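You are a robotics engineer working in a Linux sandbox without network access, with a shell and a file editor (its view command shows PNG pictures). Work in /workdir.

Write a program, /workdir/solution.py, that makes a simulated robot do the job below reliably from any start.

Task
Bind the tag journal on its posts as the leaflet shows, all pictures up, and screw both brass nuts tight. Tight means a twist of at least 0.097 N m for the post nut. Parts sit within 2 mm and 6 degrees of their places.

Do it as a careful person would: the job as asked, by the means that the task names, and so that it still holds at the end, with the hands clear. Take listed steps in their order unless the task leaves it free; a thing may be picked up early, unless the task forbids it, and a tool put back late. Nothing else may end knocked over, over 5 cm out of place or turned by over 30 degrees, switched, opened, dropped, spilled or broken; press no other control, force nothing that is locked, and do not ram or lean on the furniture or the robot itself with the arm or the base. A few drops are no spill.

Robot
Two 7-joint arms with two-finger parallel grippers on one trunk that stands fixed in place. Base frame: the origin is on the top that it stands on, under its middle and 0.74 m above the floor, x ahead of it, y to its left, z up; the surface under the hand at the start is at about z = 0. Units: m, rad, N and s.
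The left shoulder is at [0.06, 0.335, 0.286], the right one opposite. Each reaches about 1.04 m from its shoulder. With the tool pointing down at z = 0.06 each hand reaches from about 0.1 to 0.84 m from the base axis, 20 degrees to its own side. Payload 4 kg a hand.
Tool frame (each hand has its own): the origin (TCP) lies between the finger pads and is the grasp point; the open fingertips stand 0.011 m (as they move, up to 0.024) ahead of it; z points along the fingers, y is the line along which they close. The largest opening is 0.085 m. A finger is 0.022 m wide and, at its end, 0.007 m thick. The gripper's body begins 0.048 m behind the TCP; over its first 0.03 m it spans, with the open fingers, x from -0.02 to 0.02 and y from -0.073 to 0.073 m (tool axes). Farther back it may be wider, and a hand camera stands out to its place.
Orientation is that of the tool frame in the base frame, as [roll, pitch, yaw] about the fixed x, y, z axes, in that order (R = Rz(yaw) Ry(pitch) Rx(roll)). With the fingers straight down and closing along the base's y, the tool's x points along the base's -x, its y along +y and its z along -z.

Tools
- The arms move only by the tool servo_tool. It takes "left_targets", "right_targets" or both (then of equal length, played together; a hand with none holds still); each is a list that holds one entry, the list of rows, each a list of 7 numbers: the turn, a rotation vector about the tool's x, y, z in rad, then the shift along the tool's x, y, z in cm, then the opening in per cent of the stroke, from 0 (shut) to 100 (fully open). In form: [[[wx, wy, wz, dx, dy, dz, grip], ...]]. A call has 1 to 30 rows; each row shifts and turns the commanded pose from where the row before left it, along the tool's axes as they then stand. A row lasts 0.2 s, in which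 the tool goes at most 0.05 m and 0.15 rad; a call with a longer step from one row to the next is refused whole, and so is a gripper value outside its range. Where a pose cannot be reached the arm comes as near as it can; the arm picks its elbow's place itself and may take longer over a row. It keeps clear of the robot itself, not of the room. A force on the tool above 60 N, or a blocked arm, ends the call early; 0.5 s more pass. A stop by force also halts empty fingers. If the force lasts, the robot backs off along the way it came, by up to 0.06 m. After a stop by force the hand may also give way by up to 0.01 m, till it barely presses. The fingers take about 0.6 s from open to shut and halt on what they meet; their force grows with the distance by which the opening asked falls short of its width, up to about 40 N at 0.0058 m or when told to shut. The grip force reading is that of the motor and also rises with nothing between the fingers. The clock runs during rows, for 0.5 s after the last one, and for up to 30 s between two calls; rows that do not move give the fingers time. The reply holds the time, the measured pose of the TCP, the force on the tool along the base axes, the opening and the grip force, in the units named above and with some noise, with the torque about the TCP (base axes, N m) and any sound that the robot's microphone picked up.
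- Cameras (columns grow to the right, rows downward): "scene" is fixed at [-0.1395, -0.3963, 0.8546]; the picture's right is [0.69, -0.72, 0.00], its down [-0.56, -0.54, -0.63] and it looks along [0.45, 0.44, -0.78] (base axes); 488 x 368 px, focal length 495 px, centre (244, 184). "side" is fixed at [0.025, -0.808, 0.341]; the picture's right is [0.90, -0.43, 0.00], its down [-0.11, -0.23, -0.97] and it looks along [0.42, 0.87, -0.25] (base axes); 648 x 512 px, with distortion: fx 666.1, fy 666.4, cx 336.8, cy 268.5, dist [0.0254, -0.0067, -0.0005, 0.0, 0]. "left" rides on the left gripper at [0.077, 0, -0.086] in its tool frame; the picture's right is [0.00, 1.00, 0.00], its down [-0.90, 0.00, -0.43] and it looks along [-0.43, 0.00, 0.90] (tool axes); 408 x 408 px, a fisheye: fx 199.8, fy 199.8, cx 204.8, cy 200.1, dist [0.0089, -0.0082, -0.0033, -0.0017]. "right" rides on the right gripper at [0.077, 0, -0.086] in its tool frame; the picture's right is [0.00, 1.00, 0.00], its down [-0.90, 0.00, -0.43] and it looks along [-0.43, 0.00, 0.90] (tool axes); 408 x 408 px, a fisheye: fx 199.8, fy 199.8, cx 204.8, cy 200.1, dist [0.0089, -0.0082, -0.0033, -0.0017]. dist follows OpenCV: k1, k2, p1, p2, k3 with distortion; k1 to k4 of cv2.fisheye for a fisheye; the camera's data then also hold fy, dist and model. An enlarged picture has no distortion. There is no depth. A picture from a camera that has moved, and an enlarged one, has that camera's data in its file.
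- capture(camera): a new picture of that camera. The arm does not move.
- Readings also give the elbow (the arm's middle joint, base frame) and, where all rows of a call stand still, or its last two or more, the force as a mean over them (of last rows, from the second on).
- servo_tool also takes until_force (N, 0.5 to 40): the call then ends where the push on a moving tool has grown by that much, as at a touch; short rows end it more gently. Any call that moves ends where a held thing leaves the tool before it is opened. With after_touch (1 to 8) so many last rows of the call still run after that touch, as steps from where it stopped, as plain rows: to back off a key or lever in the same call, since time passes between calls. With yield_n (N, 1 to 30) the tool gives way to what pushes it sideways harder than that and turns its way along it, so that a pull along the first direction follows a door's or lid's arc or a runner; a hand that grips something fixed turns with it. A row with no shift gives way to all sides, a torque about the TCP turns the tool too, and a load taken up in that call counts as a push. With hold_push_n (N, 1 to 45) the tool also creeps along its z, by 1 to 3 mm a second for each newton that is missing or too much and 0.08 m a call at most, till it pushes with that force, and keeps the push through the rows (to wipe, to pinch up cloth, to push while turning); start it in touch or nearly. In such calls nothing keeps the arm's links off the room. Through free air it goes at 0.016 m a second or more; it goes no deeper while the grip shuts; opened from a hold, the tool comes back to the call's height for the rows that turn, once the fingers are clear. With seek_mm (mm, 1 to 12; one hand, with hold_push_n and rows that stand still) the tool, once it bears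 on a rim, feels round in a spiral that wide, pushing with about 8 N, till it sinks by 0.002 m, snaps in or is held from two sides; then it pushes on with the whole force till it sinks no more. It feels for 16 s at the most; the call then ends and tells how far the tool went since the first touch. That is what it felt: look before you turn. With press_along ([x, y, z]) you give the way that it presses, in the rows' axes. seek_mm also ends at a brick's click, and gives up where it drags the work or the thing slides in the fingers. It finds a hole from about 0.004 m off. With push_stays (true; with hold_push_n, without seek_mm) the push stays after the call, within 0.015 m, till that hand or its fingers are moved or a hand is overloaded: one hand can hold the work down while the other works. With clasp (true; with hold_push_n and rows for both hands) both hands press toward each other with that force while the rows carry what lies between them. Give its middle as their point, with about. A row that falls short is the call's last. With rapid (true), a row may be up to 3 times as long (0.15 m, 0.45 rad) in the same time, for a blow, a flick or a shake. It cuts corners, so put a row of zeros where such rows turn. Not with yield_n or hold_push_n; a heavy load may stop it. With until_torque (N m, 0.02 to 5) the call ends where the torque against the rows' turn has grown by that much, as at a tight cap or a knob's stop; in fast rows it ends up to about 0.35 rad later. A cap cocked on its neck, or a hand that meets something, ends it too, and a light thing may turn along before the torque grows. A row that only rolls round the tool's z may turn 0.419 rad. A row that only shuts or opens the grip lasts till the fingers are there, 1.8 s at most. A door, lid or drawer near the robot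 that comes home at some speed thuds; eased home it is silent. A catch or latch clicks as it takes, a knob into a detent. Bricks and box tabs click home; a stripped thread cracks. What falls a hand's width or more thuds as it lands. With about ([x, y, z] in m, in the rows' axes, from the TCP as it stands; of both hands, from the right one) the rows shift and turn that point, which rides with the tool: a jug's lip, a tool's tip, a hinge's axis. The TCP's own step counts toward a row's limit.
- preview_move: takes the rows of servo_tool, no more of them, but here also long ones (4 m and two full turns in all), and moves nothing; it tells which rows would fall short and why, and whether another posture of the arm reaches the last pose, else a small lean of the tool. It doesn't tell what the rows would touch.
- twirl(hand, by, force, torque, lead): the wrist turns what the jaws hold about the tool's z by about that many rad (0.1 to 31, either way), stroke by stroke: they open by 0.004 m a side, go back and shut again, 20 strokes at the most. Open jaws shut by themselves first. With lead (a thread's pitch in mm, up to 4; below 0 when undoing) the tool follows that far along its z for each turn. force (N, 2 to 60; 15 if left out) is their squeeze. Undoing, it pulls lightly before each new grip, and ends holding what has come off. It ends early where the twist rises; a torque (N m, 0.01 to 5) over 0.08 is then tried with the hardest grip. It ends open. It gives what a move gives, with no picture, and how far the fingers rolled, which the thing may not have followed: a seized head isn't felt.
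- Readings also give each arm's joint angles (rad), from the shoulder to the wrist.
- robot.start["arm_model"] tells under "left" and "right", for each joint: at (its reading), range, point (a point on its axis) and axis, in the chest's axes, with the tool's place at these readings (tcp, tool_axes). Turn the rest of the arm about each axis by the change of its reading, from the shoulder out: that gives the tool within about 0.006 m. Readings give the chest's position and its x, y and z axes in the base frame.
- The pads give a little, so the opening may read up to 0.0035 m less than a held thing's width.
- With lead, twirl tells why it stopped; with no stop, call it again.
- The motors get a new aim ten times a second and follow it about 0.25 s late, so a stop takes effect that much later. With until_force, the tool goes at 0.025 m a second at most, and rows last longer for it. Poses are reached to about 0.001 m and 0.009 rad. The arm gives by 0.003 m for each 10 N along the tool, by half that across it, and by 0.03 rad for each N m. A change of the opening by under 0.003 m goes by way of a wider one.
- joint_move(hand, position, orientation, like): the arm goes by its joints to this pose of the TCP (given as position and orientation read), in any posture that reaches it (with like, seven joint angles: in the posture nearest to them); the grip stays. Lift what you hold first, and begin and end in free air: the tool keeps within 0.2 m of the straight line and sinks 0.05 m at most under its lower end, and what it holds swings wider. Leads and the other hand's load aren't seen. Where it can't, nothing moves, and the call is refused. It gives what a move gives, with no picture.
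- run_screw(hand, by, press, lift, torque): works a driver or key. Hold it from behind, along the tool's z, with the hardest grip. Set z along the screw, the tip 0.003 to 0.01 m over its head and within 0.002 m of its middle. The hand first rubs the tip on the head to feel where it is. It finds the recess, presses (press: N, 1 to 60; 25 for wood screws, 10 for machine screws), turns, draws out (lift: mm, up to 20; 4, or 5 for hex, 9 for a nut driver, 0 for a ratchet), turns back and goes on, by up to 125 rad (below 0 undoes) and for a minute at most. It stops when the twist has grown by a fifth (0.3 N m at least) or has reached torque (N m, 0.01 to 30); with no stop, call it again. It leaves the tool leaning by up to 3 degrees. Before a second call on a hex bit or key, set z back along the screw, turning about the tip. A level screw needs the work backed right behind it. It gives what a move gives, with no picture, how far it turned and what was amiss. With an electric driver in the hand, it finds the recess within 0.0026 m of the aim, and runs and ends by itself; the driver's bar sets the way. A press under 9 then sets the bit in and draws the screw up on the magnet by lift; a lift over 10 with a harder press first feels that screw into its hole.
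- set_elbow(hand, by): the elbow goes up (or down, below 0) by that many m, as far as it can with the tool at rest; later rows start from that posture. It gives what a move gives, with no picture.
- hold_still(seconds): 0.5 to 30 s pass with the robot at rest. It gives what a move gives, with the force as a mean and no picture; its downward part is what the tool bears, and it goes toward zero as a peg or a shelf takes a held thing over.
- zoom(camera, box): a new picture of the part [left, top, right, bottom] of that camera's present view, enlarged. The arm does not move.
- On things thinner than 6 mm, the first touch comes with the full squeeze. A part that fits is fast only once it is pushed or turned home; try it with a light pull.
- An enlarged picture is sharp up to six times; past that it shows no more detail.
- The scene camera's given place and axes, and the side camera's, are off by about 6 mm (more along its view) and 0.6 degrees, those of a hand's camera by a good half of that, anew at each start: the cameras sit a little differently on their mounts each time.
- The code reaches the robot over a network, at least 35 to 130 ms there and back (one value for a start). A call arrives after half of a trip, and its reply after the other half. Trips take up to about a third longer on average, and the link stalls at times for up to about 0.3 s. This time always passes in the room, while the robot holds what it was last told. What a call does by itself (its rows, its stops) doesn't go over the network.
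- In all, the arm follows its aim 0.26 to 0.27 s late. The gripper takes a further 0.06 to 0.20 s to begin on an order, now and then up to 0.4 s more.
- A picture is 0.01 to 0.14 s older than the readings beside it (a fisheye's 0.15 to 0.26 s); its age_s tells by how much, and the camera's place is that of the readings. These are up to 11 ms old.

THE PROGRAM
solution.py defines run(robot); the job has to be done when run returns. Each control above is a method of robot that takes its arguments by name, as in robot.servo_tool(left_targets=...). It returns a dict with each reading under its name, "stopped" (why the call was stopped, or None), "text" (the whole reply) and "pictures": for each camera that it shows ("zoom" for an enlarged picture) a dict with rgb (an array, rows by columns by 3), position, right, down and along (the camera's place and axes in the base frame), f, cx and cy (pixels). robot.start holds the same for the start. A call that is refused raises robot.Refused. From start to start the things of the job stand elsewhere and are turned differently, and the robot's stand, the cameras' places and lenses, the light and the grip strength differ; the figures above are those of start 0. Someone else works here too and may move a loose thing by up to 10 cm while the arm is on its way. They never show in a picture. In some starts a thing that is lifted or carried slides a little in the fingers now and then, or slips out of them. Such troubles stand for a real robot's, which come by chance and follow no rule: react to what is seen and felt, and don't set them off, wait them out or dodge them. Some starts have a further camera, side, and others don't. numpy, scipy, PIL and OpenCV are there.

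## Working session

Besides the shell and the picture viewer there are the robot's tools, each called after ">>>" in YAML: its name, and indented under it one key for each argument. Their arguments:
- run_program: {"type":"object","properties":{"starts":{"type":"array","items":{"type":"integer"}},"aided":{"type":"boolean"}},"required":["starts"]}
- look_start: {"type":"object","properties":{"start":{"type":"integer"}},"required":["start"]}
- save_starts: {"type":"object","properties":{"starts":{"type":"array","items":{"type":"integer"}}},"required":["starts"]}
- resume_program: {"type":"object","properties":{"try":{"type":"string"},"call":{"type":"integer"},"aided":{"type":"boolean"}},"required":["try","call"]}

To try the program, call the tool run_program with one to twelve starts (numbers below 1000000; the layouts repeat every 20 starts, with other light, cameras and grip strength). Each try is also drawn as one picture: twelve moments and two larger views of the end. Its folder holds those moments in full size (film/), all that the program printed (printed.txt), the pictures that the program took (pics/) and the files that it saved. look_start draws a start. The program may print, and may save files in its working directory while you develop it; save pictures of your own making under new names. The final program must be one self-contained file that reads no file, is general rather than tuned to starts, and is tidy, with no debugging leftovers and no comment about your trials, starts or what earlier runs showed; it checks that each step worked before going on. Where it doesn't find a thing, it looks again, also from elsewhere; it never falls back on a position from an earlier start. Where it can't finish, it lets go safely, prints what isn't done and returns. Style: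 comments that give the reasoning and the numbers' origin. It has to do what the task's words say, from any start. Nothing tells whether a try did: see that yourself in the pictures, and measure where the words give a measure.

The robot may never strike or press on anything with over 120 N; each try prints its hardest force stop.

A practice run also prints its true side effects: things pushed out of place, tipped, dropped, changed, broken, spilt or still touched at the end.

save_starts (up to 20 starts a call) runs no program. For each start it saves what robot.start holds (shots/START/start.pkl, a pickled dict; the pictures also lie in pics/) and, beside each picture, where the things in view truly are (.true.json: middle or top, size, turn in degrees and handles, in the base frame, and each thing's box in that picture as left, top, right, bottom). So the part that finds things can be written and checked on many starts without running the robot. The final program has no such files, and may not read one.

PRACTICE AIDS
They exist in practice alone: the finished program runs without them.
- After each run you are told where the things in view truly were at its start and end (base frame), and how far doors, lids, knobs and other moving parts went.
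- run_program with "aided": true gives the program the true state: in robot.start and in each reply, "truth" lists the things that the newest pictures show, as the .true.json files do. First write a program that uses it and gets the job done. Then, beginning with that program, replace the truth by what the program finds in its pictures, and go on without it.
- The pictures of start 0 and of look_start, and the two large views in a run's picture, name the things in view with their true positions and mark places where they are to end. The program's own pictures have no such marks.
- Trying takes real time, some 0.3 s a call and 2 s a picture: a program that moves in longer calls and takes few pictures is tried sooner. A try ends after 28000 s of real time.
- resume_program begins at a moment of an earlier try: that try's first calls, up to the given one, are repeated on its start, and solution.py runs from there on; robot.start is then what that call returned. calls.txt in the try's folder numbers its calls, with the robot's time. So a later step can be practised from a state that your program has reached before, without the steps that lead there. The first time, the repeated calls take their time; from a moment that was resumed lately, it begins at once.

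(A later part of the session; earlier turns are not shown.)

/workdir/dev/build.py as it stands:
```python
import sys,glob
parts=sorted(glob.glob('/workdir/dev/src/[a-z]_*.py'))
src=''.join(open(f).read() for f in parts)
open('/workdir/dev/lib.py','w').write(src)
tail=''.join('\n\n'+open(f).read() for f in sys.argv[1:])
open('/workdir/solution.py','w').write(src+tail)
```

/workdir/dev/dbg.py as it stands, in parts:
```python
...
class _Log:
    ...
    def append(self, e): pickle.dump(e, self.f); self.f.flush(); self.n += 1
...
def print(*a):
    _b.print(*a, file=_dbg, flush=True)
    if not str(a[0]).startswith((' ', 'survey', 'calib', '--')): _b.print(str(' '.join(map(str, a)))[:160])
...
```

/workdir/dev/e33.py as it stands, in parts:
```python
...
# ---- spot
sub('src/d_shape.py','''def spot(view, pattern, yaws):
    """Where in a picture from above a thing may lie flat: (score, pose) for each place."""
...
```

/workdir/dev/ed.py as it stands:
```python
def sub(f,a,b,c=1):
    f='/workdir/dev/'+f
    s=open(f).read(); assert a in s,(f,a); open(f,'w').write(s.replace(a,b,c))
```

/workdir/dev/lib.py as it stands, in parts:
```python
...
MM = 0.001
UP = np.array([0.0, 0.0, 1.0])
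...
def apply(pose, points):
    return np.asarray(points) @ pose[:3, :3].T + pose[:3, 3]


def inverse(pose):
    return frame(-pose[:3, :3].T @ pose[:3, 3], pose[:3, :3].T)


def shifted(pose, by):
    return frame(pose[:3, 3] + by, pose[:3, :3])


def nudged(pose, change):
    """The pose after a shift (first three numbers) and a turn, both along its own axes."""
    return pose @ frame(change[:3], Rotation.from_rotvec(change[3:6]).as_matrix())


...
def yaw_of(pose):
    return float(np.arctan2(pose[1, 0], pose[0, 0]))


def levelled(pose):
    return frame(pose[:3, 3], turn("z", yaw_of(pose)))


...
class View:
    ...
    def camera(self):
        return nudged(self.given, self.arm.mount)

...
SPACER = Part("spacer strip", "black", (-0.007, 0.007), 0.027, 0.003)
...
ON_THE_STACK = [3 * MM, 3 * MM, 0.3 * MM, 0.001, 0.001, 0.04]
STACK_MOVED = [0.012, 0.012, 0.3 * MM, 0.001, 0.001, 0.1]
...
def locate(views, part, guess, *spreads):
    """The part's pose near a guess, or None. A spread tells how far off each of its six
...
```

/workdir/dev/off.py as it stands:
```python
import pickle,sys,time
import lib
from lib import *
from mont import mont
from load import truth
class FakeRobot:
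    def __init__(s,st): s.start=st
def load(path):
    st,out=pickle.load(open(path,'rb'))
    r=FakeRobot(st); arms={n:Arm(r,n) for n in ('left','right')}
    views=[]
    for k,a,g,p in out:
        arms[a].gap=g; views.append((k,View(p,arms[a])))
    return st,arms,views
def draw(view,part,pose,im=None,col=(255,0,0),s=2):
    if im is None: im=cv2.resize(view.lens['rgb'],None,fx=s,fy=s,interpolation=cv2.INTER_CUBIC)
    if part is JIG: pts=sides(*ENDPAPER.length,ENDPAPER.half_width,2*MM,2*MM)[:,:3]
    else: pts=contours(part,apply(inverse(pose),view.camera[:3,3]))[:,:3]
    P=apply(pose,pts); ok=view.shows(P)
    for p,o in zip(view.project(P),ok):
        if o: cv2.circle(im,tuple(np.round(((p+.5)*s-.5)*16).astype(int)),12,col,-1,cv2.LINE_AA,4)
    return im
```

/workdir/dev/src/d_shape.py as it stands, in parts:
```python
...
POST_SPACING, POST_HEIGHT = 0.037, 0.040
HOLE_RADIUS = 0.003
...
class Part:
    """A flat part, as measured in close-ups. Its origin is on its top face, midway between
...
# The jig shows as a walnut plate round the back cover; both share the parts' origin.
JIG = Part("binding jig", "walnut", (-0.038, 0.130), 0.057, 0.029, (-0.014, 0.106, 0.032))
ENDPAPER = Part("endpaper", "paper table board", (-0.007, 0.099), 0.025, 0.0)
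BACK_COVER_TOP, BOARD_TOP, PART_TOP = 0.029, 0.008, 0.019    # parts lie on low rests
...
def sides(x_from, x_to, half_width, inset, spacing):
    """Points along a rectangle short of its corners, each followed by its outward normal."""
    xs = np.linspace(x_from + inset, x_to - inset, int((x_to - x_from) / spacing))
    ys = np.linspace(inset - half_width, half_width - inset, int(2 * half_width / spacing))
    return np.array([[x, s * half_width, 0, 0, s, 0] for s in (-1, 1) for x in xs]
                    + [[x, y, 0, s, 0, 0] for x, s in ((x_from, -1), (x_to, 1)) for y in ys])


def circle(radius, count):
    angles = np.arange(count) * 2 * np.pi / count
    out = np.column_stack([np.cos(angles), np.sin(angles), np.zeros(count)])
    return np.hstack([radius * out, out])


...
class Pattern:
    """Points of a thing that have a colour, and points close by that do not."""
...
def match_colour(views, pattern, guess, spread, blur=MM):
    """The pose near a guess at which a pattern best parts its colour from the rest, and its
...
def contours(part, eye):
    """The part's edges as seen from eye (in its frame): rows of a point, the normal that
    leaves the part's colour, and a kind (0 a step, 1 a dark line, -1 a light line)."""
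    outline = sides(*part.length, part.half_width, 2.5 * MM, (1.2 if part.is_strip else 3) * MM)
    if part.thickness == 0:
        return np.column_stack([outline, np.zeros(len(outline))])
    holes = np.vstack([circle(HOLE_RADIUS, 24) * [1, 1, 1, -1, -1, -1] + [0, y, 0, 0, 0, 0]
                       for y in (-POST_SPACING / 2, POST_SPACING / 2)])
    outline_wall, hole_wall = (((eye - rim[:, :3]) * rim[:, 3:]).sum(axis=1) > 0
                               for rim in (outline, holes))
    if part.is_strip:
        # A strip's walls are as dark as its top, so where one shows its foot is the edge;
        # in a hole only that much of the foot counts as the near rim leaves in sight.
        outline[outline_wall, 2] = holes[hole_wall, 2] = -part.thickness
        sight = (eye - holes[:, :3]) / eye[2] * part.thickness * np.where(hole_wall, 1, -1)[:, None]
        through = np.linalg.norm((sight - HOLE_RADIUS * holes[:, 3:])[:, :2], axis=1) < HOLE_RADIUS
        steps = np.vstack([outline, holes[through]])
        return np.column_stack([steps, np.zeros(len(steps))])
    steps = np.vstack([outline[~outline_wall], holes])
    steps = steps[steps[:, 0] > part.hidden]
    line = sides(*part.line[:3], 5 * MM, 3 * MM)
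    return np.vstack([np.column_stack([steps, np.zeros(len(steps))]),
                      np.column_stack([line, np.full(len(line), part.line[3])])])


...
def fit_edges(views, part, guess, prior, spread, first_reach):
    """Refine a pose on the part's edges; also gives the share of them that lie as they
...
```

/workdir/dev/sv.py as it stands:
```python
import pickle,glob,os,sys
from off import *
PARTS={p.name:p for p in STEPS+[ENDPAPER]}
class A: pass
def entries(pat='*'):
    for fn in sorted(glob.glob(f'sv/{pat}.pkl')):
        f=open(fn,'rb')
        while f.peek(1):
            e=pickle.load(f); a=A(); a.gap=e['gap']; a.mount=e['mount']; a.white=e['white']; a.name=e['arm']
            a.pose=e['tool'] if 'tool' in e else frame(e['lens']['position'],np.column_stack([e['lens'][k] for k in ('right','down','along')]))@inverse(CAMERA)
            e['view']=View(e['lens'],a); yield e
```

```bash
cd /workdir/dev; cat > q4.py <<'E'
from sv import *
import lib
rng=np.random.default_rng(1); D=[]; Q=[]
_fe=lib.fit_edges
def fe(*a):
    r=_fe(*a); Q.append(r[1]); return r
lib.fit_edges=fe
_mc=lib.match_colour; RO=[]
def mc(*a):
    r=_mc(*a); RO.append(r); return r
lib.match_colour=mc
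n=0
for e in entries():
    if not(e['under'] and e['sq']>.6): continue
    n+=1
    if n%2!=int(sys.argv[1]): continue
    m=replace(PARTS[e['part']],hidden=0.012); Q.clear(); RO.clear()
    g=nudged(e['guess'],np.r_[rng.normal(0,1*MM,2),0,0,0,rng.normal(0,.01)])
    p=locate([e['view']],m,g,ON_THE_STACK,STACK_MOVED)
    rd=(inverse(levelled(RO[0][0]))@e['strip'])[:2,3]*1e3
    d=None if p is None else (inverse(levelled(p))@e['strip'])[:2,3]*1e3
    D.append((e['run'],e['k'],e['part'],d,rd,RO[0][1],max(Q+[0])))
pickle.dump(D,open(f'q4_{sys.argv[1]}.pkl','wb'))
E
cat > q4r.py <<'E'
import pickle,numpy as np
D=pickle.load(open('q4_0.pkl','rb'))+pickle.load(open('q4_1.pkl','rb'))
for name in sorted({d[2] for d in D}):
    S=[d for d in D if d[2]==name]; ok=np.array([d[3] for d in S if d[3] is not None]); r=np.array([d[4] for d in S])
    print(name,len(S),'none',len(S)-len(ok),'x pct',np.percentile(ok[:,0],[0,10,50,90,100]).round(1),'rough x',np.percentile(r[:,0],[0,10,50,90,100]).round(1),'rough y',np.percentile(r[:,1],[0,50,100]).round(1),'score',np.percentile([d[5] for d in S],[0,10,50]).round(2),'q',np.percentile([d[6] for d in S],[0,10,50]).round(2))
print([(d[0][2:].replace('_start','/'),d[1],d[2][:3],None if d[3] is None else round(d[3][0],1)) for d in D if d[3] is None or abs(d[3]).max()>1.2])
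E
export OMP_NUM_THREADS=1 OPENBLAS_NUM_THREADS=1; time (timeout 280 python3 q4.py 0 & timeout 280 python3 q4.py 1; wait); python3 q4r.py
```

```text
blue page block 34 none 0 x pct [-1.8 -0.4  0.   0.3  0.3] rough x [-1.8 -0.1  0.4  0.8  1.7] rough y [-2.1 -0.8  0.4] score [0.55 0.62 0.64] q [0.54 0.97 0.97]
front cover 34 none 0 x pct [-2.5 -0.9  0.1  0.3  0.5] rough x [-0.8 -0.3  0.4  0.6  1.4] rough y [-2.2 -1.   0.2] score [0.65 0.73 0.77] q [0.55 0.82 0.98]
orange page block 32 none 0 x pct [-1.6 -0.3  0.1  0.4  4.9] rough x [-2.  -0.2  0.4  2.   2.9] rough y [-2.9 -0.5  0.4] score [0.43 0.53 0.61] q [0.52 0.85 0.97]
pink page block 33 none 3 x pct [-1.2 -0.4 -0.   0.7  4.5] rough x [-1.  -0.2  0.3  2.   2.5] rough y [-1.5 -0.5  0.1] score [0.22 0.44 0.54] q [0.   0.73 0.97]
yellow page block 34 none 1 x pct [-9.1 -1.  -0.1  0.2  0.4] rough x [-2.8 -1.6 -0.8 -0.2  0.2] rough y [-1.5 -0.6  0.6] score [0.4 0.5 0.6] q [0.   0.55 0.96]
[('3/105', 76, 'ora', np.float64(4.9)), ('3/34', 80, 'ora', np.float64(0.2)), ('3/88', 37, 'pin', None), ('6/113', 89, 'fro', np.float64(0.2)), ('6/114', 77, 'ora', np.float64(-1.6)), ('6/115', 37, 'pin', np.float64(4.3)), ('6/119', 51, 'yel', np.float64(-9.1)), ('2/80', 91, 'fro', np.float64(-1.7)), ('2/88', 37, 'pin', None), ('2/94', 74, 'ora', np.float64(0.5)), ('3/106', 49, 'yel', np.float64(-0.1)), ('3/84', 37, 'pin', None), ('3/88', 50, 'yel', np.float64(-1.2)), ('6/113', 49, 'yel', np.float64(-1.9)), ('6/114', 63, 'blu', np.float64(-1.8)), ('6/114', 94, 'fro', np.float64(-1.3)), ('6/115', 50, 'yel', None), ('6/119', 34, 'pin', np.float64(4.5)), ('6/119', 96, 'blu', np.float64(-1.5)), ('6/119', 171, 'fro', np.float64(-2.5)), ('6/88', 37, 'pin', np.float64(3.8))]
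real	0m26.330s
user	0m44.828s
sys	0m1.181s
```

```bash
cd /workdir/dev; cat > q5.py <<'E'
from sv import *
ims=[]
for a in sys.argv[1:]:
    r,s,k=a.split('/')
    for e in entries(f'03{r}_start{s}'):
        if e['k']==int(k):
            m=replace(PARTS[e['part']],hidden=0.012); p=locate([e['view']],m,e['guess'],ON_THE_STACK,STACK_MOVED)
            im=draw(e['view'],m,e['guess'] if p is None else p,s=2)
            if e['strip'] is not None: draw(e['view'],SPACER,e['strip'],im,col=(0,255,0))
            ims.append(cv2.resize(im,(520,520),interpolation=cv2.INTER_AREA))
while len(ims)%3: ims.append(np.zeros_like(ims[0]))
cv2.imwrite('v1.png',np.vstack([np.hstack(ims[i:i+3]) for i in range(0,len(ims),3)])[...,::-1])
E
python3 q5.py 3/105/76 6/88/37 6/115/37 6/119/51 6/119/34 6/113/49
```

```text
(no output)
```

View /workdir/dev/v1.png

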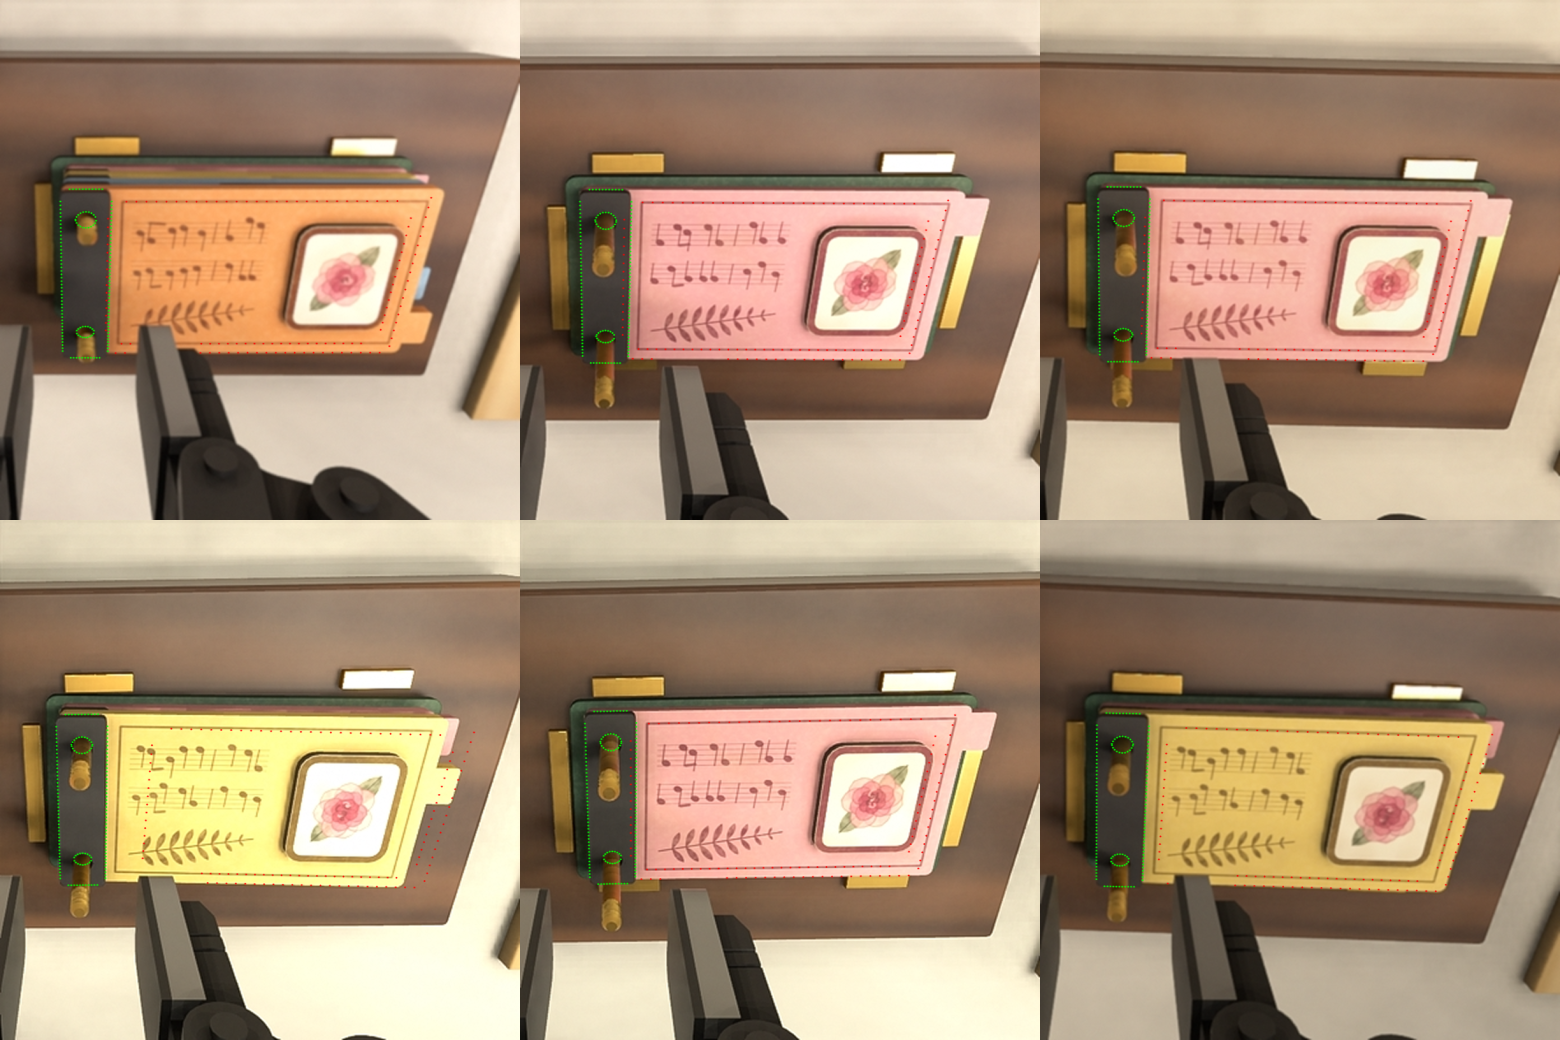

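```bash
cd /workdir/dev; cp -r src src_bak_036; python3 - <<'E'
from ed import sub
sub('src/d_shape.py','''JIG = Part("binding jig", "walnut", (-0.038, 0.130), 0.057, 0.029, (-0.014, 0.106, 0.032))
''','''JIG = Part("binding jig", "walnut", (-0.039, 0.131), 0.058, 0.026, (-0.014, 0.106, 0.032))
''')
sub('src/d_shape.py','''    if part.thickness == 0:
        return np.column_stack([outline, np.zeros(len(outline))])
    holes = np.vstack([circle(HOLE_RADIUS, 24) * [1, 1, 1, -1, -1, -1] + [0, y, 0, 0, 0, 0]
                       for y in (-POST_SPACING / 2, POST_SPACING / 2)])
    outline_wall, hole_wall = (((eye - rim[:, :3]) * rim[:, 3:]).sum(axis=1) > 0
                               for rim in (outline, holes))
    if part.is_strip:
        # A strip's walls are as dark as its top, so where one shows its foot is the edge;
        # in a hole only that much of the foot counts as the near rim leaves in sight.
        outline[outline_wall, 2] = holes[hole_wall, 2] = -part.thickness
''','''    holes = np.vstack([circle(HOLE_RADIUS, 24) * [1, 1, 1, -1, -1, -1] + [0, y, 0, 0, 0, 0]
                       for y in (-POST_SPACING / 2, POST_SPACING / 2)])
    outline_wall, hole_wall = (((eye - rim[:, :3]) * rim[:, 3:]).sum(axis=1) > 0
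                               for rim in (outline, holes))
    if part.line is None:
        # A plain part's walls are as dark as its top, so where one shows its foot is the edge;
        # in a hole only that much of the foot counts as the near rim leaves in sight.
        outline[outline_wall, 2] = holes[hole_wall, 2] = -part.thickness
''')
sub('src/d_shape.py','''        steps = np.vstack([outline, holes[through]])
''','''        steps = np.vstack([outline, holes[through & part.is_strip]])
''')
E
python3 build.py >/dev/null; cat > q6.py <<'E'
from sv import *
from v import draw as _d
D=[]; n=0
H={'pink page block':4,'yellow page block':11,'blue page block':18,'orange page block':25,'front cover':31}
def plate_of(e):
    g=shifted(e['guess'],-UP*(H[e['part']]+3)*MM)
    return fit_edges([e['view']],JIG,g,g,np.array(STACK_MOVED),0.010)
if __name__=='__main__':
  for e in entries():
    n+=1
    if n%2!=int(sys.argv[1]) or e['part'] not in H: continue
    try: p,q=plate_of(e)
    except Trouble: continue
    r=inverse(levelled(p))@e['pose']; s=None if e['strip'] is None else inverse(levelled(p))@e['strip']
    D.append((e['run'],e['k'],e['part'],q,e['q'],np.r_[r[:2,3]*1e3,np.degrees(yaw_of(r))],None if s is None else np.r_[s[:2,3]*1e3,np.degrees(yaw_of(s))],np.r_[p[:3,3]*1e3,np.degrees(yaw_of(p))]))
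  pickle.dump(D,open(f'q6_{sys.argv[1]}.pkl','wb'))
E
export OMP_NUM_THREADS=1 OPENBLAS_NUM_THREADS=1; time (timeout 280 python3 q6.py 0 & timeout 280 python3 q6.py 1; wait); cat > q6r.py <<'E'
import pickle,numpy as np,sys
D=sorted(pickle.load(open('q6_0.pkl','rb'))+pickle.load(open('q6_1.pkl','rb')),key=lambda d:(d[0],d[1]))
print('q plate',np.percentile([d[3] for d in D],[0,5,10,25,50,90]).round(2))
for run in sys.argv[1:]:
    print(run)
    for d in D:
        if d[0]==run: print('  ',d[1],d[2][:4],'qp %.2f q %.2f'%(d[3],d[4]),d[5].round(1),None if d[6] is None else d[6].round(1),d[7].round(1))
E
python3 q6r.py 033_start107 036_start114
```

```text
q plate [0.13 0.36 0.47 0.62 0.75 1.  ]
033_start107
   29 pink qp 0.62 q 0.95 [-0.3 -1.2 -0.3] None [246.3 140.5  26.8 -89.8]
   30 pink qp 0.73 q 0.93 [-0.6 -1.3 -0.3] None [246.4 140.5  26.8 -89.7]
   37 pink qp 0.75 q 0.98 [ 0.2  2.3 -0.3] [ 0.5  3.2 -0.1] [241.4 141.9  25.  -89.9]
   42 yell qp 1.00 q 0.98 [ 3.1 -0.1 -0.3] None [244.2 144.4  23.5 -90. ]
   43 yell qp 0.75 q 0.99 [-11.6  -0.1  -0.3] None [244.3 129.7  23.6 -90. ]
   60 yell qp 0.73 q 1.00 [-12.8  -0.   -0.4] [-12.8  -0.1  -0.3] [245.5 128.2  25.1 -89.8]
   66 yell qp 0.63 q 0.98 [ 0.6  0.  -0.2] [ 0.3  0.1 -0.4] [243.8 141.6  24.7 -90. ]
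   82 blue qp 0.60 q 0.00 [-12.   -0.4  -0.3] None [245.5 128.8  25.2 -89.7]
   83 yell qp 0.73 q 1.00 [-10.5  -0.4  -0.2] None [245.6 130.4  25.2 -89.8]
   88 blue qp 0.65 q 0.96 [-0.  -0.8 -0.4] None [246.5 140.9  26.8 -89.7]
   89 blue qp 0.44 q 0.96 [ 0.   1.5 -2. ] None [244.3 140.9  26.7 -88.2]
   96 blue qp 0.98 q 0.97 [ 1.   4.9 -0.5] [ 1.3  5.4 -0.4] [239.8 141.9  25.4 -90. ]
   101 oran qp 0.75 q 0.98 [-12.    0.6  -0. ] None [244.4 128.7  23.6 -90. ]
   102 oran qp 1.00 q 0.98 [ 0.2  0.6 -0.1] None [244.4 140.9  23.7 -90. ]
   111 oran qp 0.67 q 0.97 [0.3 1.4 0.3] [ 0.4  1.2 -0.2] [244.2 141.3  24.6 -90. ]
   116 fron qp 0.97 q 0.93 [0.3 0.4 0.2] None [244.4 141.   23.7 -90. ]
   117 fron qp 0.97 q 0.94 [0.3 0.4 0.2] None [244.4 140.9  23.7 -90. ]
   123 fron qp 0.36 q 0.98 [-2.8  1.4  1.5] [-2.7  1.7  1.1] [243.8 137.9  25.2 -91.2]
   141 fron qp 0.56 q 0.95 [0.5 1.4 0.5] None [244.3 141.6  24.5 -90.2]
   144 fron qp 0.56 q 0.93 [0.3 1.1 0.9] None [244.4 142.2  24.5 -90.1]
   147 fron qp 0.56 q 0.85 [ 0.  -0.1  1.1] None [244.5 142.2  24.6 -90.2]
   150 fron qp 0.56 q 0.99 [0.1 1.  0.5] None [244.8 142.4  24.5 -90.6]
   156 fron qp 0.58 q 0.94 [-0.9  0.   0.4] None [246.6 140.7  26.3 -90.4]
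   159 fron qp 0.57 q 0.84 [-0.9  0.8 -0. ] None [246.5 140.6  26.1 -90.4]
   162 fron qp 0.58 q 0.89 [-1.1  0.7 -0. ] None [246.8 140.5  26.1 -90.5]
   165 fron qp 0.57 q 0.86 [-1.3  0.4  0.7] None [246.8 140.6  26.3 -90.4]
   168 fron qp 0.55 q 0.85 [-1.5  0.7  0.7] None [247.  140.6  26.4 -90.4]
   171 fron qp 0.56 q 0.84 [-1.2  0.6  0.7] None [247.1 140.2  26.4 -90.5]
036_start114
   28 pink qp 1.00 q 0.94 [ 2.  -0.2  1.6] None [294.7 243.3  24.3 -90. ]
   29 pink qp 1.00 q 0.94 [ 2.  -0.2  1.6] None [294.8 243.4  24.3 -90. ]
   35 pink qp 0.86 q 0.79 [1.9 0.3 2.1] [ 0.7 -0.3  2.8] [295.1 241.8  25.8 -90. ]
   40 yell qp 1.00 q 0.91 [ 0.8 -0.8  1.3] None [295.1 242.5  24.2 -90. ]
   41 yell qp 1.00 q 0.93 [ 0.6 -0.7  1.3] None [295.1 242.2  24.2 -90. ]
   47 yell qp 0.86 q 0.55 [ 0.9 -0.3  1. ] [ 0.6 -0.9  0.7] [295.  241.7  25.8 -90. ]
   53 blue qp 0.73 q 0.85 [-10.   -0.5   0.3] None [295.1 231.4  24.2 -90. ]
   54 blue qp 0.73 q 0.85 [-10.1  -0.4   0.3] None [295.2 231.3  24.2 -90. ]
   63 blue qp 0.74 q 0.68 [ 1.9  0.1 -0.6] [ 0.1 -0.3  0.5] [294.7 241.   25.  -90. ]
   69 oran qp 0.74 q 0.82 [-10.9  -0.6  -1.3] None [295.3 227.7  24.1 -90.1]
   70 oran qp 1.00 q 0.81 [ 2.7 -0.6 -1.3] None [295.3 241.4  24.2 -90.1]
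   77 oran qp 0.88 q 0.79 [ 4.9  0.8 -2.4] [ 3.3  0.6 -0.8] [295.4 241.7  25.8 -90.2]
   82 fron qp 1.00 q 0.70 [ 5.8 -0.4 -1.4] None [295.6 241.6  24.3 -90.1]
   83 fron qp 1.00 q 0.69 [ 5.9 -0.4 -1.5] None [295.6 241.7  24.2 -90.1]
   94 fron qp 0.58 q 0.75 [ 6.8  0.4 -2.1] [ 5.6  0.7 -0.5] [295.2 241.5  25.2 -90.1]
   123 fron qp 0.86 q 0.77 [ 0.4  0.1 -2.2] None [295.5 236.5  25.3 -90.2]
   132 fron qp 0.66 q 0.64 [ 7.5  0.6 -0.6] None [294.7 242.   25.6 -90.2]
   136 fron qp 0.62 q 0.60 [ 6.5  0.1 -3.8] None [294.4 242.2  25.8 -90.1]
   140 fron qp 0.24 q 0.68 [  0.6  -1.6 -12.7] None [296.  241.2  25.8 -93.6]
   143 fron qp 0.13 q 0.00 [ 0.1  1.6 -1.4] None [ 292.9  241.1   25.8 -104.9]
   158 fron qp 0.23 q 0.00 [-3.4  0.1 -3.1] None [ 293.6  237.5   26.2 -103.2]
   176 fron qp 0.18 q 0.00 [-3.3  0.2 -2.9] None [ 293.5  237.7   26.3 -103.3]
   182 fron qp 0.16 q 0.00 [ 1.4 -0.7 -1.1] None [ 295.4  241.8   25.8 -105.2]
   197 fron qp 0.14 q 0.00 [-3.8  0.  -1.8] None [ 293.5  237.1   26.2 -104.4]
   213 fron qp 0.16 q 0.00 [-8.1 -0.3 -7.5] None [293.5 232.7  26.3 -98.7]
   228 fron qp 0.17 q 0.00 [-4.3 -0.2 -3.2] None [ 293.7  236.5   26.2 -103.1]
   234 fron qp 0.17 q 0.00 [-0.3 -2.1 -5. ] None [ 296.4  239.9   25.9 -101.3]
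   249 fron qp 0.28 q 0.00 [ -2.5  -1.1 -10. ] None [295.3 238.2  26.2 -96.3]
   261 fron qp 0.30 q 0.00 [-3.2 -1.  -6.3] None [294.9 237.5  26.3 -99.9]
   276 fron qp 0.26 q 0.00 [-5.5 -1.  -4.3] None [ 294.3  235.3   26.2 -102. ]
   290 fron qp 0.24 q 0.00 [-3.4 -1.2 -8.9] None [295.3 237.2  26.3 -97.3]
real	0m31.238s
user	0m58.260s
sys	0m0.461s
```

```bash
cd /workdir/dev; python3 build.py >/dev/null; cat > q7.py <<'E'
from sv import *
R={}
for e in entries():
    r=R.setdefault(e['run'],dict(p0=levelled(e['guess']),L=[]))
    if e['q']<.6: continue
    p=e['strip'] if e['under'] and e['sq']>.6 and 'front' not in e['part'] else e['pose']
    d=inverse(r['p0'])@p; r['L'].append((e['k'],e['part'][0],d[0,3]*1e3,d[1,3]*1e3,np.degrees(yaw_of(d)),e['under'],np.degrees(yaw_of(inverse(r['p0'])@e['pose']))))
for run,r in R.items():
    S=[l for l in r['L']]; n=[i for i,l in enumerate(S) if l[1]=='f']
    pre=S[:n[0]+3] if n else S; post=S[n[0]+3:] if n else []
    f=lambda T:' '.join('%5.1f..%4.1f'%(min(t[i] for t in T),max(t[i] for t in T)) for i in (2,3,4)) if T else ''
    print(run[1:].replace('_start','/').ljust(7),f(pre),' |',f(post))
U=[l for run,r in R.items() for l in r['L'] if l[5] and l[1]!='f' and not run.startswith('036')]
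print('strip yaw sd',np.std([l[4] for l in U]),'page yaw sd',np.std([l[6] for l in U]))
E
python3 q7.py
```

```text
32/101   -1.7.. 0.1  -0.4.. 2.6  -0.7.. 0.8  |  -2.4..-0.9   0.2.. 3.0  -0.9.. 0.6
32/103   -0.9.. 1.0   0.5.. 4.6  -0.7.. 0.4  |  -1.0..-0.8   4.1.. 4.4  -0.6..-0.5
32/80    -0.9.. 6.3  -1.6.. 1.4  -0.5.. 0.6  |   3.7.. 6.0   0.3.. 2.3  -4.5..-0.3
32/82    -0.6..-0.0  -0.8.. 2.2  -0.4.. 1.5  |  -1.4..-0.2   1.0.. 3.2  -1.0.. 1.2
32/84    -1.2.. 0.4   0.2.. 2.3  -0.3.. 0.8  |  -2.6..-0.3  -0.4.. 1.8  -0.9.. 0.5
32/85    -0.5.. 1.2   0.8.. 4.0  -0.5.. 0.1  |  -1.9.. 0.3   2.9.. 4.2  -2.8..-0.4
32/88    -0.1.. 2.2  -2.7..-0.0  -1.1.. 0.8  |   1.8.. 2.2  -0.0.. 1.5  -0.1.. 0.7
32/91     0.6.. 5.1  -0.1.. 0.9  -0.9..-0.1  |   2.9.. 3.8   1.0.. 3.2  -1.8..-0.5
32/92    -0.3.. 1.3   0.2.. 2.2  -0.8.. 0.1  |  -2.1.. 0.2   0.4.. 1.7  -0.8..-0.2
32/94    -0.9.. 0.8  -2.0.. 0.8  -0.5.. 0.9  |  -2.7.. 0.3  -0.8.. 0.8  -0.2.. 0.5
32/95    -0.7.. 2.0  -1.3.. 0.4   0.1.. 0.6  |   1.1.. 3.7  -2.7..-0.9  -0.2.. 1.6
32/99    -0.4.. 2.0   0.2.. 2.0  -0.2.. 0.9  |   0.5.. 2.9   0.1.. 1.6   0.7.. 2.0
33/103    0.0.. 2.1  -1.9.. 0.5   0.4.. 1.7  |  -0.0.. 1.2  -2.7..-0.6   1.1.. 2.3
33/104    0.0.. 2.9  -0.4.. 1.9  -0.9.. 0.1  |  -0.3.. 0.6  -0.5.. 1.1  -0.8.. 0.2
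33/105   -3.7.. 0.7  -1.0.. 0.5  -0.2.. 0.6  |  -1.3.. 0.6  -0.6.. 0.9  -0.3.. 0.3
33/106   -0.4.. 1.3  -0.5.. 2.6  -2.5..-0.6  |  -1.0.. 1.1   0.0.. 3.0  -2.4.. 0.2
33/107   -1.1..-0.1  -1.7.. 0.3  -0.6.. 0.1  |  -1.7..-0.7  -1.0.. 2.3  -0.7.. 0.8
33/108   -0.6.. 0.6  -0.5.. 0.9  -0.4.. 0.8  |  -1.6..-0.4  -0.5.. 2.8  -1.6.. 0.5
33/109   -1.1.. 1.2   0.3.. 3.4  -1.3..-0.2  |  -2.3..-0.2   2.3.. 4.5  -2.7..-1.2
33/114   -0.0.. 0.3  -0.3..-0.1  -0.0.. 0.0  | 
33/34    -0.5.. 1.0  -2.0..-0.1  -0.9..-0.1  |  -0.2.. 1.6  -3.7..-0.8  -0.6.. 1.2
33/80     0.1.. 2.0  -0.5.. 0.8  -0.4.. 0.1  |  -0.5.. 1.5  -0.7.. 1.2  -0.8.. 0.7
33/84    -0.8.. 0.2   0.0.. 2.8  -1.5..-0.2  |  -1.9.. 0.0   0.5.. 2.2  -1.1..-0.2
33/88    -3.0.. 0.2  -4.7.. 0.0  -1.8..-0.2  |  -0.1.. 0.1  -8.3..-8.2  -2.3..-2.2
36/110   -0.7.. 0.6   0.5.. 3.3  -0.3.. 2.4  |  -1.5.. 0.3   2.1.. 4.7   0.4.. 2.1
36/111   -1.4.. 0.1  -1.6.. 0.6   0.5.. 3.0  |  -1.4..-0.7  -1.8..-0.7   1.1.. 3.0
36/112   -0.7.. 0.4  -0.6.. 1.7  -3.1..-0.3  |  -1.5.. 0.9   0.2.. 1.9  -2.2..-1.0
36/113   -0.5.. 2.0  -0.1.. 1.2  -2.5.. 1.2  |   0.7.. 1.8  -0.3.. 1.8  -2.1..-0.4
36/114   -1.0.. 6.1  -0.5.. 1.1  -2.2.. 2.8  |   0.1.. 6.3  -0.5.. 0.7 -16.3..-0.8
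36/115   -4.6..-0.4  -0.7.. 1.0   0.6.. 3.4  |  -4.7..-3.2   0.2.. 1.0   1.8.. 3.0
36/116   -0.9.. 0.8  -1.2.. 0.6  -0.0.. 1.1  |  -0.5.. 0.9  -0.5.. 0.8   0.4.. 1.3
36/117    0.5.. 1.9  -0.0.. 2.7   0.6.. 3.1  |   0.4.. 1.6   1.6.. 2.7   2.0.. 2.4
36/118   -0.1.. 1.5  -1.6..-0.2  -3.7..-0.9  |   0.2.. 2.2  -1.5.. 1.0  -3.6..-1.7
36/119   -5.5.. 3.5  -0.2.. 2.2  -6.3..-0.0  |   0.9.. 7.4  -1.0.. 1.6  -7.0..-1.3
36/120   -1.5..-0.1  -0.8.. 1.4  -1.3.. 2.1  |  -3.1..-1.2   1.0.. 3.1  -0.8.. 0.4
36/88    -4.9..14.3  -0.8.. 0.5  -0.5.. 0.3  | 
strip yaw sd 0.6266121512713964 page yaw sd 0.672108487046766
```

```bash
cd /workdir/dev; cp src_bak_036/d_shape.py src/d_shape.py; python3 build.py >/dev/null; cat > q8.py <<'E'
from sv import *
H={'pink page block':4,'yellow page block':11,'blue page block':18,'orange page block':25,'front cover':31}
# x from, to, y from, to
def cleat_pattern(side):
    ins,out=[],[]
    for (x0,x1),(y0,y1) in (((-3.5,16.5),(29.7,34.7)),((76,96),(29.7,34.7)),((-16.7,-11.7),(-20,20))):
        c=np.array([(x0+x1)/2,side*(y0+y1)/2,0])*MM; hx,hy=(x1-x0)/2*MM,(y1-y0)/2*MM
        o=sides(-hx,hx,hy,1*MM,1.5*MM); o[:,:3]+=c
        o=o[((o[:,:3]-JIG.middle)*o[:,3:]).sum(1)>-0.02] if 0 else o[o[:,3:]@([0,-side,0] if hx>hy else [1,0,0])<.5]
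        ins.append(o[:,:3]+1.3*MM*o[:,3:]); out.append(o[:,:3]-1.3*MM*o[:,3:])
    return Pattern('walnut',np.vstack(ins),np.vstack(out))
def cleats(e):
    g=shifted(e['guess'],-UP*H[e['part']]*MM); v=e['view']
    side=np.sign(apply(inverse(g),v.camera[:3,3])[1]); P=cleat_pattern(side)
    return (*match_colour([v],P,g,np.array([6*MM,3*MM,1e-4,1e-4,1e-4,0.06]),blur=float(os.environ.get('B',.7))*MM),P)
if __name__=='__main__':
  D=[]; n=0
  for e in entries():
    if not e['under']: continue
    n+=1
    if n%2!=int(sys.argv[1]): continue
    p,q,_=cleats(e); r=inverse(levelled(p))@e['pose']; s=inverse(levelled(p))@e['strip']
    D.append((e['run'],e['k'],e['part'],q,np.r_[s[:2,3]*1e3,np.degrees(yaw_of(s)),np.degrees(yaw_of(r))],np.r_[p[:2,3]*1e3,np.degrees(yaw_of(p))]))
  pickle.dump(D,open(f'q8_{sys.argv[1]}.pkl','wb'))
E
cat > q8r.py <<'E'
import pickle,numpy as np,sys
D=sorted(pickle.load(open('q8_0.pkl','rb'))+pickle.load(open('q8_1.pkl','rb')),key=lambda d:(d[0],d[1]))
print('score',np.percentile([d[3] for d in D],[0,5,10,25,50,90]).round(2))
for run in sorted({d[0] for d in D}):
    print(run[1:].replace('_start','/').ljust(6),' |'.join('%.1f %4.1f %4.1f %4.1f'%(d[3],*d[4][:3]) for d in D if d[0]==run))
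E
export OMP_NUM_THREADS=1 OPENBLAS_NUM_THREADS=1; time (timeout 280 python3 q8.py 0 & timeout 280 python3 q8.py 1; wait); python3 q8r.py
```

```text
score [0.36 0.8  0.81 0.83 0.84 0.88]
32/101 0.9  0.9 -1.6  0.3 |0.9  1.1 -0.8  0.5 |0.9  0.1 -0.7 -0.4 |0.8  0.5 -0.3  0.2 |0.8  0.5 -0.1  0.9
32/103 0.8  1.3 -0.2  0.7 |0.8  0.2 -0.3  0.3 |0.8  0.5 -0.3  0.8 |0.8  0.9 -0.1  0.7 |0.8  0.0 -0.6  0.6
32/80  0.9  1.2 -2.3 -0.4 |0.9  1.2 -1.1 -0.3 |0.9  1.5 -0.1 -0.2 |0.8  0.7 -0.0  1.0 |0.8  5.8 -1.6  0.8
32/82  0.9  0.4 -2.0  0.1 |0.9  0.5 -1.3 -0.4 |0.8  0.9 -0.1 -0.0 |0.8  0.7 -0.3  0.8 |0.8  0.8 -1.4  1.0
32/84  0.8  1.3  0.3  0.3 |0.9  0.3 -0.3  0.3 |0.8  0.6 -0.5  1.1 |0.9  0.8 -0.8  0.2 |0.8  1.3 -0.2  0.1
32/85  0.9  0.4 -1.1  0.3 |0.9  1.3 -0.1 -0.2 |0.9  1.1 -1.3  0.4 |0.8  0.9 -0.2  0.8 |0.8  1.0  0.0  0.7
32/88  0.9  0.3 -0.8 -1.2 |0.9  1.0 -1.3 -0.6 |0.9  0.4 -1.9 -0.4 |0.8  0.2 -1.6 -0.6 |0.5 18.4  0.1 -0.4
32/91  0.8  1.6 -0.8  0.2 |0.8  1.4 -0.7  0.2 |0.8  1.7 -1.0 -0.0 |0.8  1.7 -0.9  0.1 |0.8  1.9 -1.0  0.6
32/92  0.9  1.4 -0.4  0.2 |0.9  0.8 -0.1 -0.5 |0.9  1.1 -0.0  0.4 |0.8  1.4 -0.7  0.0 |0.8  0.4 -0.7  0.5
32/94  0.8  1.0 -0.9  0.1 |0.8  0.7 -0.8 -0.9 |0.8  1.5 -1.3  0.3 |0.8  1.2 -2.6  0.9 |0.8  0.9 -0.0  0.0
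32/95  0.9  0.7 -1.3  0.0 |0.9  0.7 -0.6  0.6 |0.9  1.1 -1.2  0.2 |0.8  0.9 -0.5  0.2 |0.8  0.9 -1.1  0.0
32/99  0.9  0.2 -1.0  0.5 |0.8  0.4 -0.3  0.5 |0.8  0.1 -0.3  0.1 |0.8  0.1 -0.2  0.2 |0.8  1.4 -0.2  0.2
33/103 0.9  0.7 -2.0  1.0 |0.8  0.5 -1.8  1.0 |0.8  1.6 -0.3  0.6 |0.8  1.5 -0.2  0.1 |0.8 -0.0 -0.5 -0.0
33/104 0.9  1.1 -0.5 -0.2 |0.9  1.2 -1.0 -0.9 |0.9  0.9 -0.6 -0.7 |0.9  1.1 -0.6  0.1 |0.8  1.0 -0.3  0.4
33/105 0.9  1.1 -0.8 -0.0 |0.9  1.3 -1.5  0.1 |0.9  1.1 -1.2  0.2 |0.9  0.2 -1.4  0.4 |0.4 -7.5  0.6 -0.3 |0.8 -0.1 -1.2  0.6
33/106 0.9  0.7 -0.6 -1.1 |0.9  1.2 -0.6 -1.3 |0.8  1.0 -0.1 -1.4 |0.8  1.1 -0.6 -1.4 |0.8  1.2 -1.1 -0.7
33/107 0.9  0.4 -0.6 -0.2 |0.7 -0.3  0.6 -0.4 |0.9  0.3 -1.2 -0.4 |0.9  0.8  0.1 -0.4 |0.8  0.5 -0.1 -0.0 |0.8  1.0  0.0  0.1
33/108 0.8  0.9 -0.8  0.3 |0.9  1.4 -0.2  0.9 |0.8  1.4 -1.1 -0.0 |0.8  1.5 -0.8  0.0 |0.8  0.7 -0.9  0.2
33/109 0.9  1.1 -0.8 -0.3 |0.9  0.9 -1.1 -0.1 |0.8  1.2 -0.2 -0.1 |0.8  1.2 -0.3  0.4 |0.8  0.5 -2.2  0.6
33/34  0.9  0.2 -1.8 -0.2 |0.8  0.2 -1.5 -0.6 |0.8  0.0 -0.6 -0.6 |0.8  0.7 -1.6 -0.7 |0.8  0.5 -0.3 -0.5
33/80  0.9  1.2 -0.5 -0.3 |0.9  0.2 -0.8  0.3 |0.9  1.5 -1.1 -0.0 |0.8  1.5 -0.2 -0.1 |0.8  0.3 -0.7 -0.2
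33/84  0.9  1.2 -1.3 -0.2 |0.9  0.3 -0.4  0.0 |0.9  0.6 -0.8  0.1 |0.8  1.3 -0.2 -0.3 |0.8  0.6 -0.0 -0.7
33/88  0.9  1.2 -1.5 -0.4 |0.9  0.9 -0.5 -0.9 |0.8 -3.1 -3.6 -0.1 |0.8 -1.9 -4.5 -0.9 |0.8 -2.3 -5.6 -0.4
36/110 0.9  1.3 -0.2 -0.1 |0.9  0.1 -0.4  0.3 |0.8  0.8 -1.0  0.2 |0.8  1.0 -0.9  1.0 |0.8  1.0 -1.3  0.8
36/111 0.9  0.2 -0.8  0.4 |0.9  0.2 -1.0  0.1 |0.9  0.2 -1.3 -1.0 |0.8  0.0 -1.1  0.1 |0.8  0.9 -1.1  1.9
36/112 0.9  0.7 -0.6 -0.1 |0.8  0.6 -0.8 -0.9 |0.8  0.7 -0.6  0.4 |0.8  0.4 -1.5 -0.8 |0.8  1.0 -0.3 -1.3
36/113 0.9  0.2 -0.7  0.1 |0.8  0.7 -1.2  1.3 |0.8  0.1 -0.2 -0.7 |0.8  0.1 -0.8  0.5 |0.8  1.2 -2.6  2.4
36/114 0.8  0.9 -1.5  2.9 |0.8  0.6 -2.1  0.8 |0.8  1.1 -1.8  0.8 |0.8  3.7 -0.6 -0.4 |0.8  6.3 -0.8 -0.2
36/115 0.9  0.3 -1.3  1.3 |0.9  1.6 -0.1 -0.1 |0.9  0.4 -0.0 -0.7 |0.8  0.7  0.0 -1.7 |0.8 -0.1 -1.6  0.4
36/116 0.9  1.5 -1.2  0.2 |0.9  0.9 -1.0  0.4 |0.8  0.3 -1.0  0.5 |0.8  0.6 -0.2 -1.2 |0.8  0.9 -0.0 -0.8
36/117 0.8  0.8 -0.4  0.8 |0.8  0.9  0.0  0.7 |0.8  1.0 -1.2 -0.4 |0.8  1.3 -1.1  0.3 |0.8  1.3 -0.6  0.4
36/118 0.9  1.1 -1.2 -0.8 |0.9  0.5 -1.4 -1.2 |0.8  0.2 -1.5 -0.3 |0.8  1.0 -1.6  0.7 |0.8  1.7 -1.1 -0.8
36/119 0.9  1.5 -1.1 -0.2 |0.9  1.5 -1.3 -0.4 |0.9  2.5 -0.2 -3.4 |0.9  4.6 -0.3 -3.2 |0.4  6.4 -0.6 -3.4 |0.4  4.4 -0.7 -3.6 |0.8  8.6 -0.6 -1.9
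36/120 0.9  0.4 -1.5 -0.7 |0.9  0.6 -0.6  0.5 |0.8  0.3 -0.7 -0.9 |0.8  0.7 -1.5  0.5 |0.8  0.0 -0.7  0.5
36/88  0.9  0.4 -1.7 -0.4
real	0m12.382s
user	0m23.395s
sys	0m0.907s
```

```bash
cd /workdir/dev; cat > q9.py <<'E'
from sv import *
import lib
Q=[]; _fe=lib.fit_edges
def fe(*a):
    r=_fe(*a); Q.append(r[1]); return r
lib.fit_edges=fe
n=0
for e in entries():
    if e['under'] or 'page' not in e['part'] or e['gap']<.08: continue
    n+=1
    if n%2!=int(sys.argv[1]): continue
    Q.clear(); g=shifted(e['guess'],UP*3*MM); p=locate([e['view']],SPACER,g,ON_THE_STACK,STACK_MOVED)
    r=None if p is None else inverse(levelled(e['pose']))@p
    print(e['run'],e['k'],e['part'][:4],'q %.2f'%e['q'],'eye',(apply(inverse(g),e['view'].camera[:3,3])*1e3).round(),'strip',np.round(Q,2),None if p is None else np.r_[r[:2,3]*1e3,np.degrees(yaw_of(r))].round(1))
E
export OMP_NUM_THREADS=1 OPENBLAS_NUM_THREADS=1; (timeout 280 python3 q9.py 0 & timeout 280 python3 q9.py 1; wait) | sort; sed -i 's/side\*(y0+y1)\/2,0\]/side*(y0+y1)\/2,-1.5]/' q8.py; (timeout 280 python3 q8.py 0 & timeout 280 python3 q8.py 1; wait); python3 - <<'E'
import pickle,numpy as np
D=pickle.load(open('q8_0.pkl','rb'))+pickle.load(open('q8_1.pkl','rb'))
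S=np.array([d[4] for d in D if d[3]>.7 and d[0][1:] not in('32_start80','33_start88','36_start114','36_start119')])
print(np.percentile(S,[0,2,10,50,90,98,100],axis=0).round(1))
E
```

```text
033_start103 53 yell q 0.00 eye [ 99.  -0. 166.] strip [0.41 0.32 0.41 0.35] [ 3.8  0.4 -0.7]
033_start103 54 pink q 0.98 eye [ 99.  -0. 173.] strip [0.62 0.62 0.62 0.62] [-0.5 -0.4 -0.8]
033_start105 96 oran q 0.86 eye [ 97.  -1. 143.] strip [0.73 0.73] [3.9 0.1 0.1]
033_start107 82 blue q 0.00 eye [100.  -2. 159.] strip [0.42 0.41 0.42 0.41] [ 3.5  0.5 -0.1]
033_start107 83 yell q 1.00 eye [100.  -2. 166.] strip [0.65 0.66 0.64 0.65] [-0.2  0.  -0.1]
033_start114 109 pink q 0.00 eye [ 97.   2. 158.] strip [] None
033_start114 127 pink q 0.00 eye [ 96.   0. 158.] strip [] None
033_start114 145 pink q 0.00 eye [ 95.   3. 159.] strip [] None
033_start114 40 pink q 0.00 eye [ 96.   3. 159.] strip [] None
033_start114 57 pink q 0.00 eye [ 96.   2. 158.] strip [] None
033_start114 74 pink q 0.00 eye [ 96.   2. 158.] strip [] None
033_start114 91 pink q 0.00 eye [ 96.   3. 159.] strip [] None
033_start88 69 blue q 0.00 eye [ 95.   2. 147.] strip [0.63 0.63 0.63 0.63] [-1.3 -2.2  2.3]
033_start88 70 yell q 0.54 eye [ 95.   2. 154.] strip [0.53 0.53 0.53 0.54] [-1.6 -0.1  0.8]
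036_start111 54 yell q 0.00 eye [ 95.  -7. 150.] strip [0.41 0.41 0.41 0.41] [ 3.4 -0.4 -1. ]
036_start111 55 pink q 0.98 eye [ 95.  -7. 157.] strip [0.77 0.77] [-0.3 -0.2 -1. ]
036_start116 68 blue q 0.00 eye [ 97.   0. 156.] strip [0.42 0.3  0.42 0.29] [ 2.9  1.3 -0.3]
036_start116 69 yell q 0.93 eye [ 97.   0. 163.] strip [0.79 0.79] [-0.4  0.5 -0.3]
036_start119 82 blue q 0.00 eye [ 94.   3. 148.] strip [0.46 0.36 0.46 0.45] [-5.6  1.   1.6]
036_start119 83 yell q 0.43 eye [ 94.   3. 155.] strip [0.71 0.71] [-13.2   0.2  -0. ]
036_start88 112 yell q 0.00 eye [ 95.  -2. 154.] strip [0.44 0.44 0.44 0.4 ] [4.8 1.2 0.1]
036_start88 113 pink q 0.80 eye [ 95.  -2. 161.] strip [0.72 0.75] [ 4.5 -0.   0.2]
036_start88 132 yell q 0.00 eye [ 94.  -3. 155.] strip [0.44 0.44 0.44 0.43] [ 7.6  1.1 -0.3]
036_start88 133 pink q 0.80 eye [ 94.  -3. 162.] strip [0.75 0.75] [4.2 0.1 0.2]
036_start88 152 yell q 0.00 eye [ 94.  -1. 156.] strip [0.44 0.46 0.45 0.43] [7.  0.  0.3]
036_start88 153 pink q 0.80 eye [ 95.  -1. 163.] strip [0.68 0.68 0.68 0.7 ] [ 4.3 -0.   0.1]
036_start88 172 yell q 0.00 eye [ 95.  -2. 155.] strip [0.48 0.47 0.46 0.34] [ 8.4 -0.2  0.2]
036_start88 173 pink q 0.00 eye [ 95.  -2. 162.] strip [0.69 0.7 ] [ 5.  -0.2  0.3]
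036_start88 56 yell q 0.00 eye [ 94.  -2. 155.] strip [0.46 0.46 0.46 0.46] [8.5 0.5 0.7]
036_start88 57 pink q 0.80 eye [ 94.  -2. 162.] strip [0.74 0.74] [ 4.4 -0.1  0.1]
036_start88 76 yell q 0.00 eye [ 95.  -2. 155.] strip [0.45 0.46 0.44 0.45] [8.1 0.9 0.1]
036_start88 77 pink q 0.82 eye [ 95.  -2. 162.] strip [0.74 0.74] [-13.3  -0.2   0.1]
036_start88 94 yell q 0.00 eye [ 95.  -1. 155.] strip [0.47 0.44 0.47 0.45] [-8.9  0.4  0. ]
036_start88 95 pink q 0.72 eye [ 95.  -1. 162.] strip [0.62 0.62] [-13.7  -0.3   0.1]
[[-0.1 -2.3 -1.6 -1.4]
 [ 0.  -1.7 -1.3 -1.1]
 [ 0.2 -1.3 -0.8 -0.7]
 [ 0.8 -0.4  0.2  0.2]
 [ 1.4  0.2  0.9  1.1]
 [ 1.7  0.3  1.3  1.7]
 [ 2.   0.9  2.5  2. ]]
```

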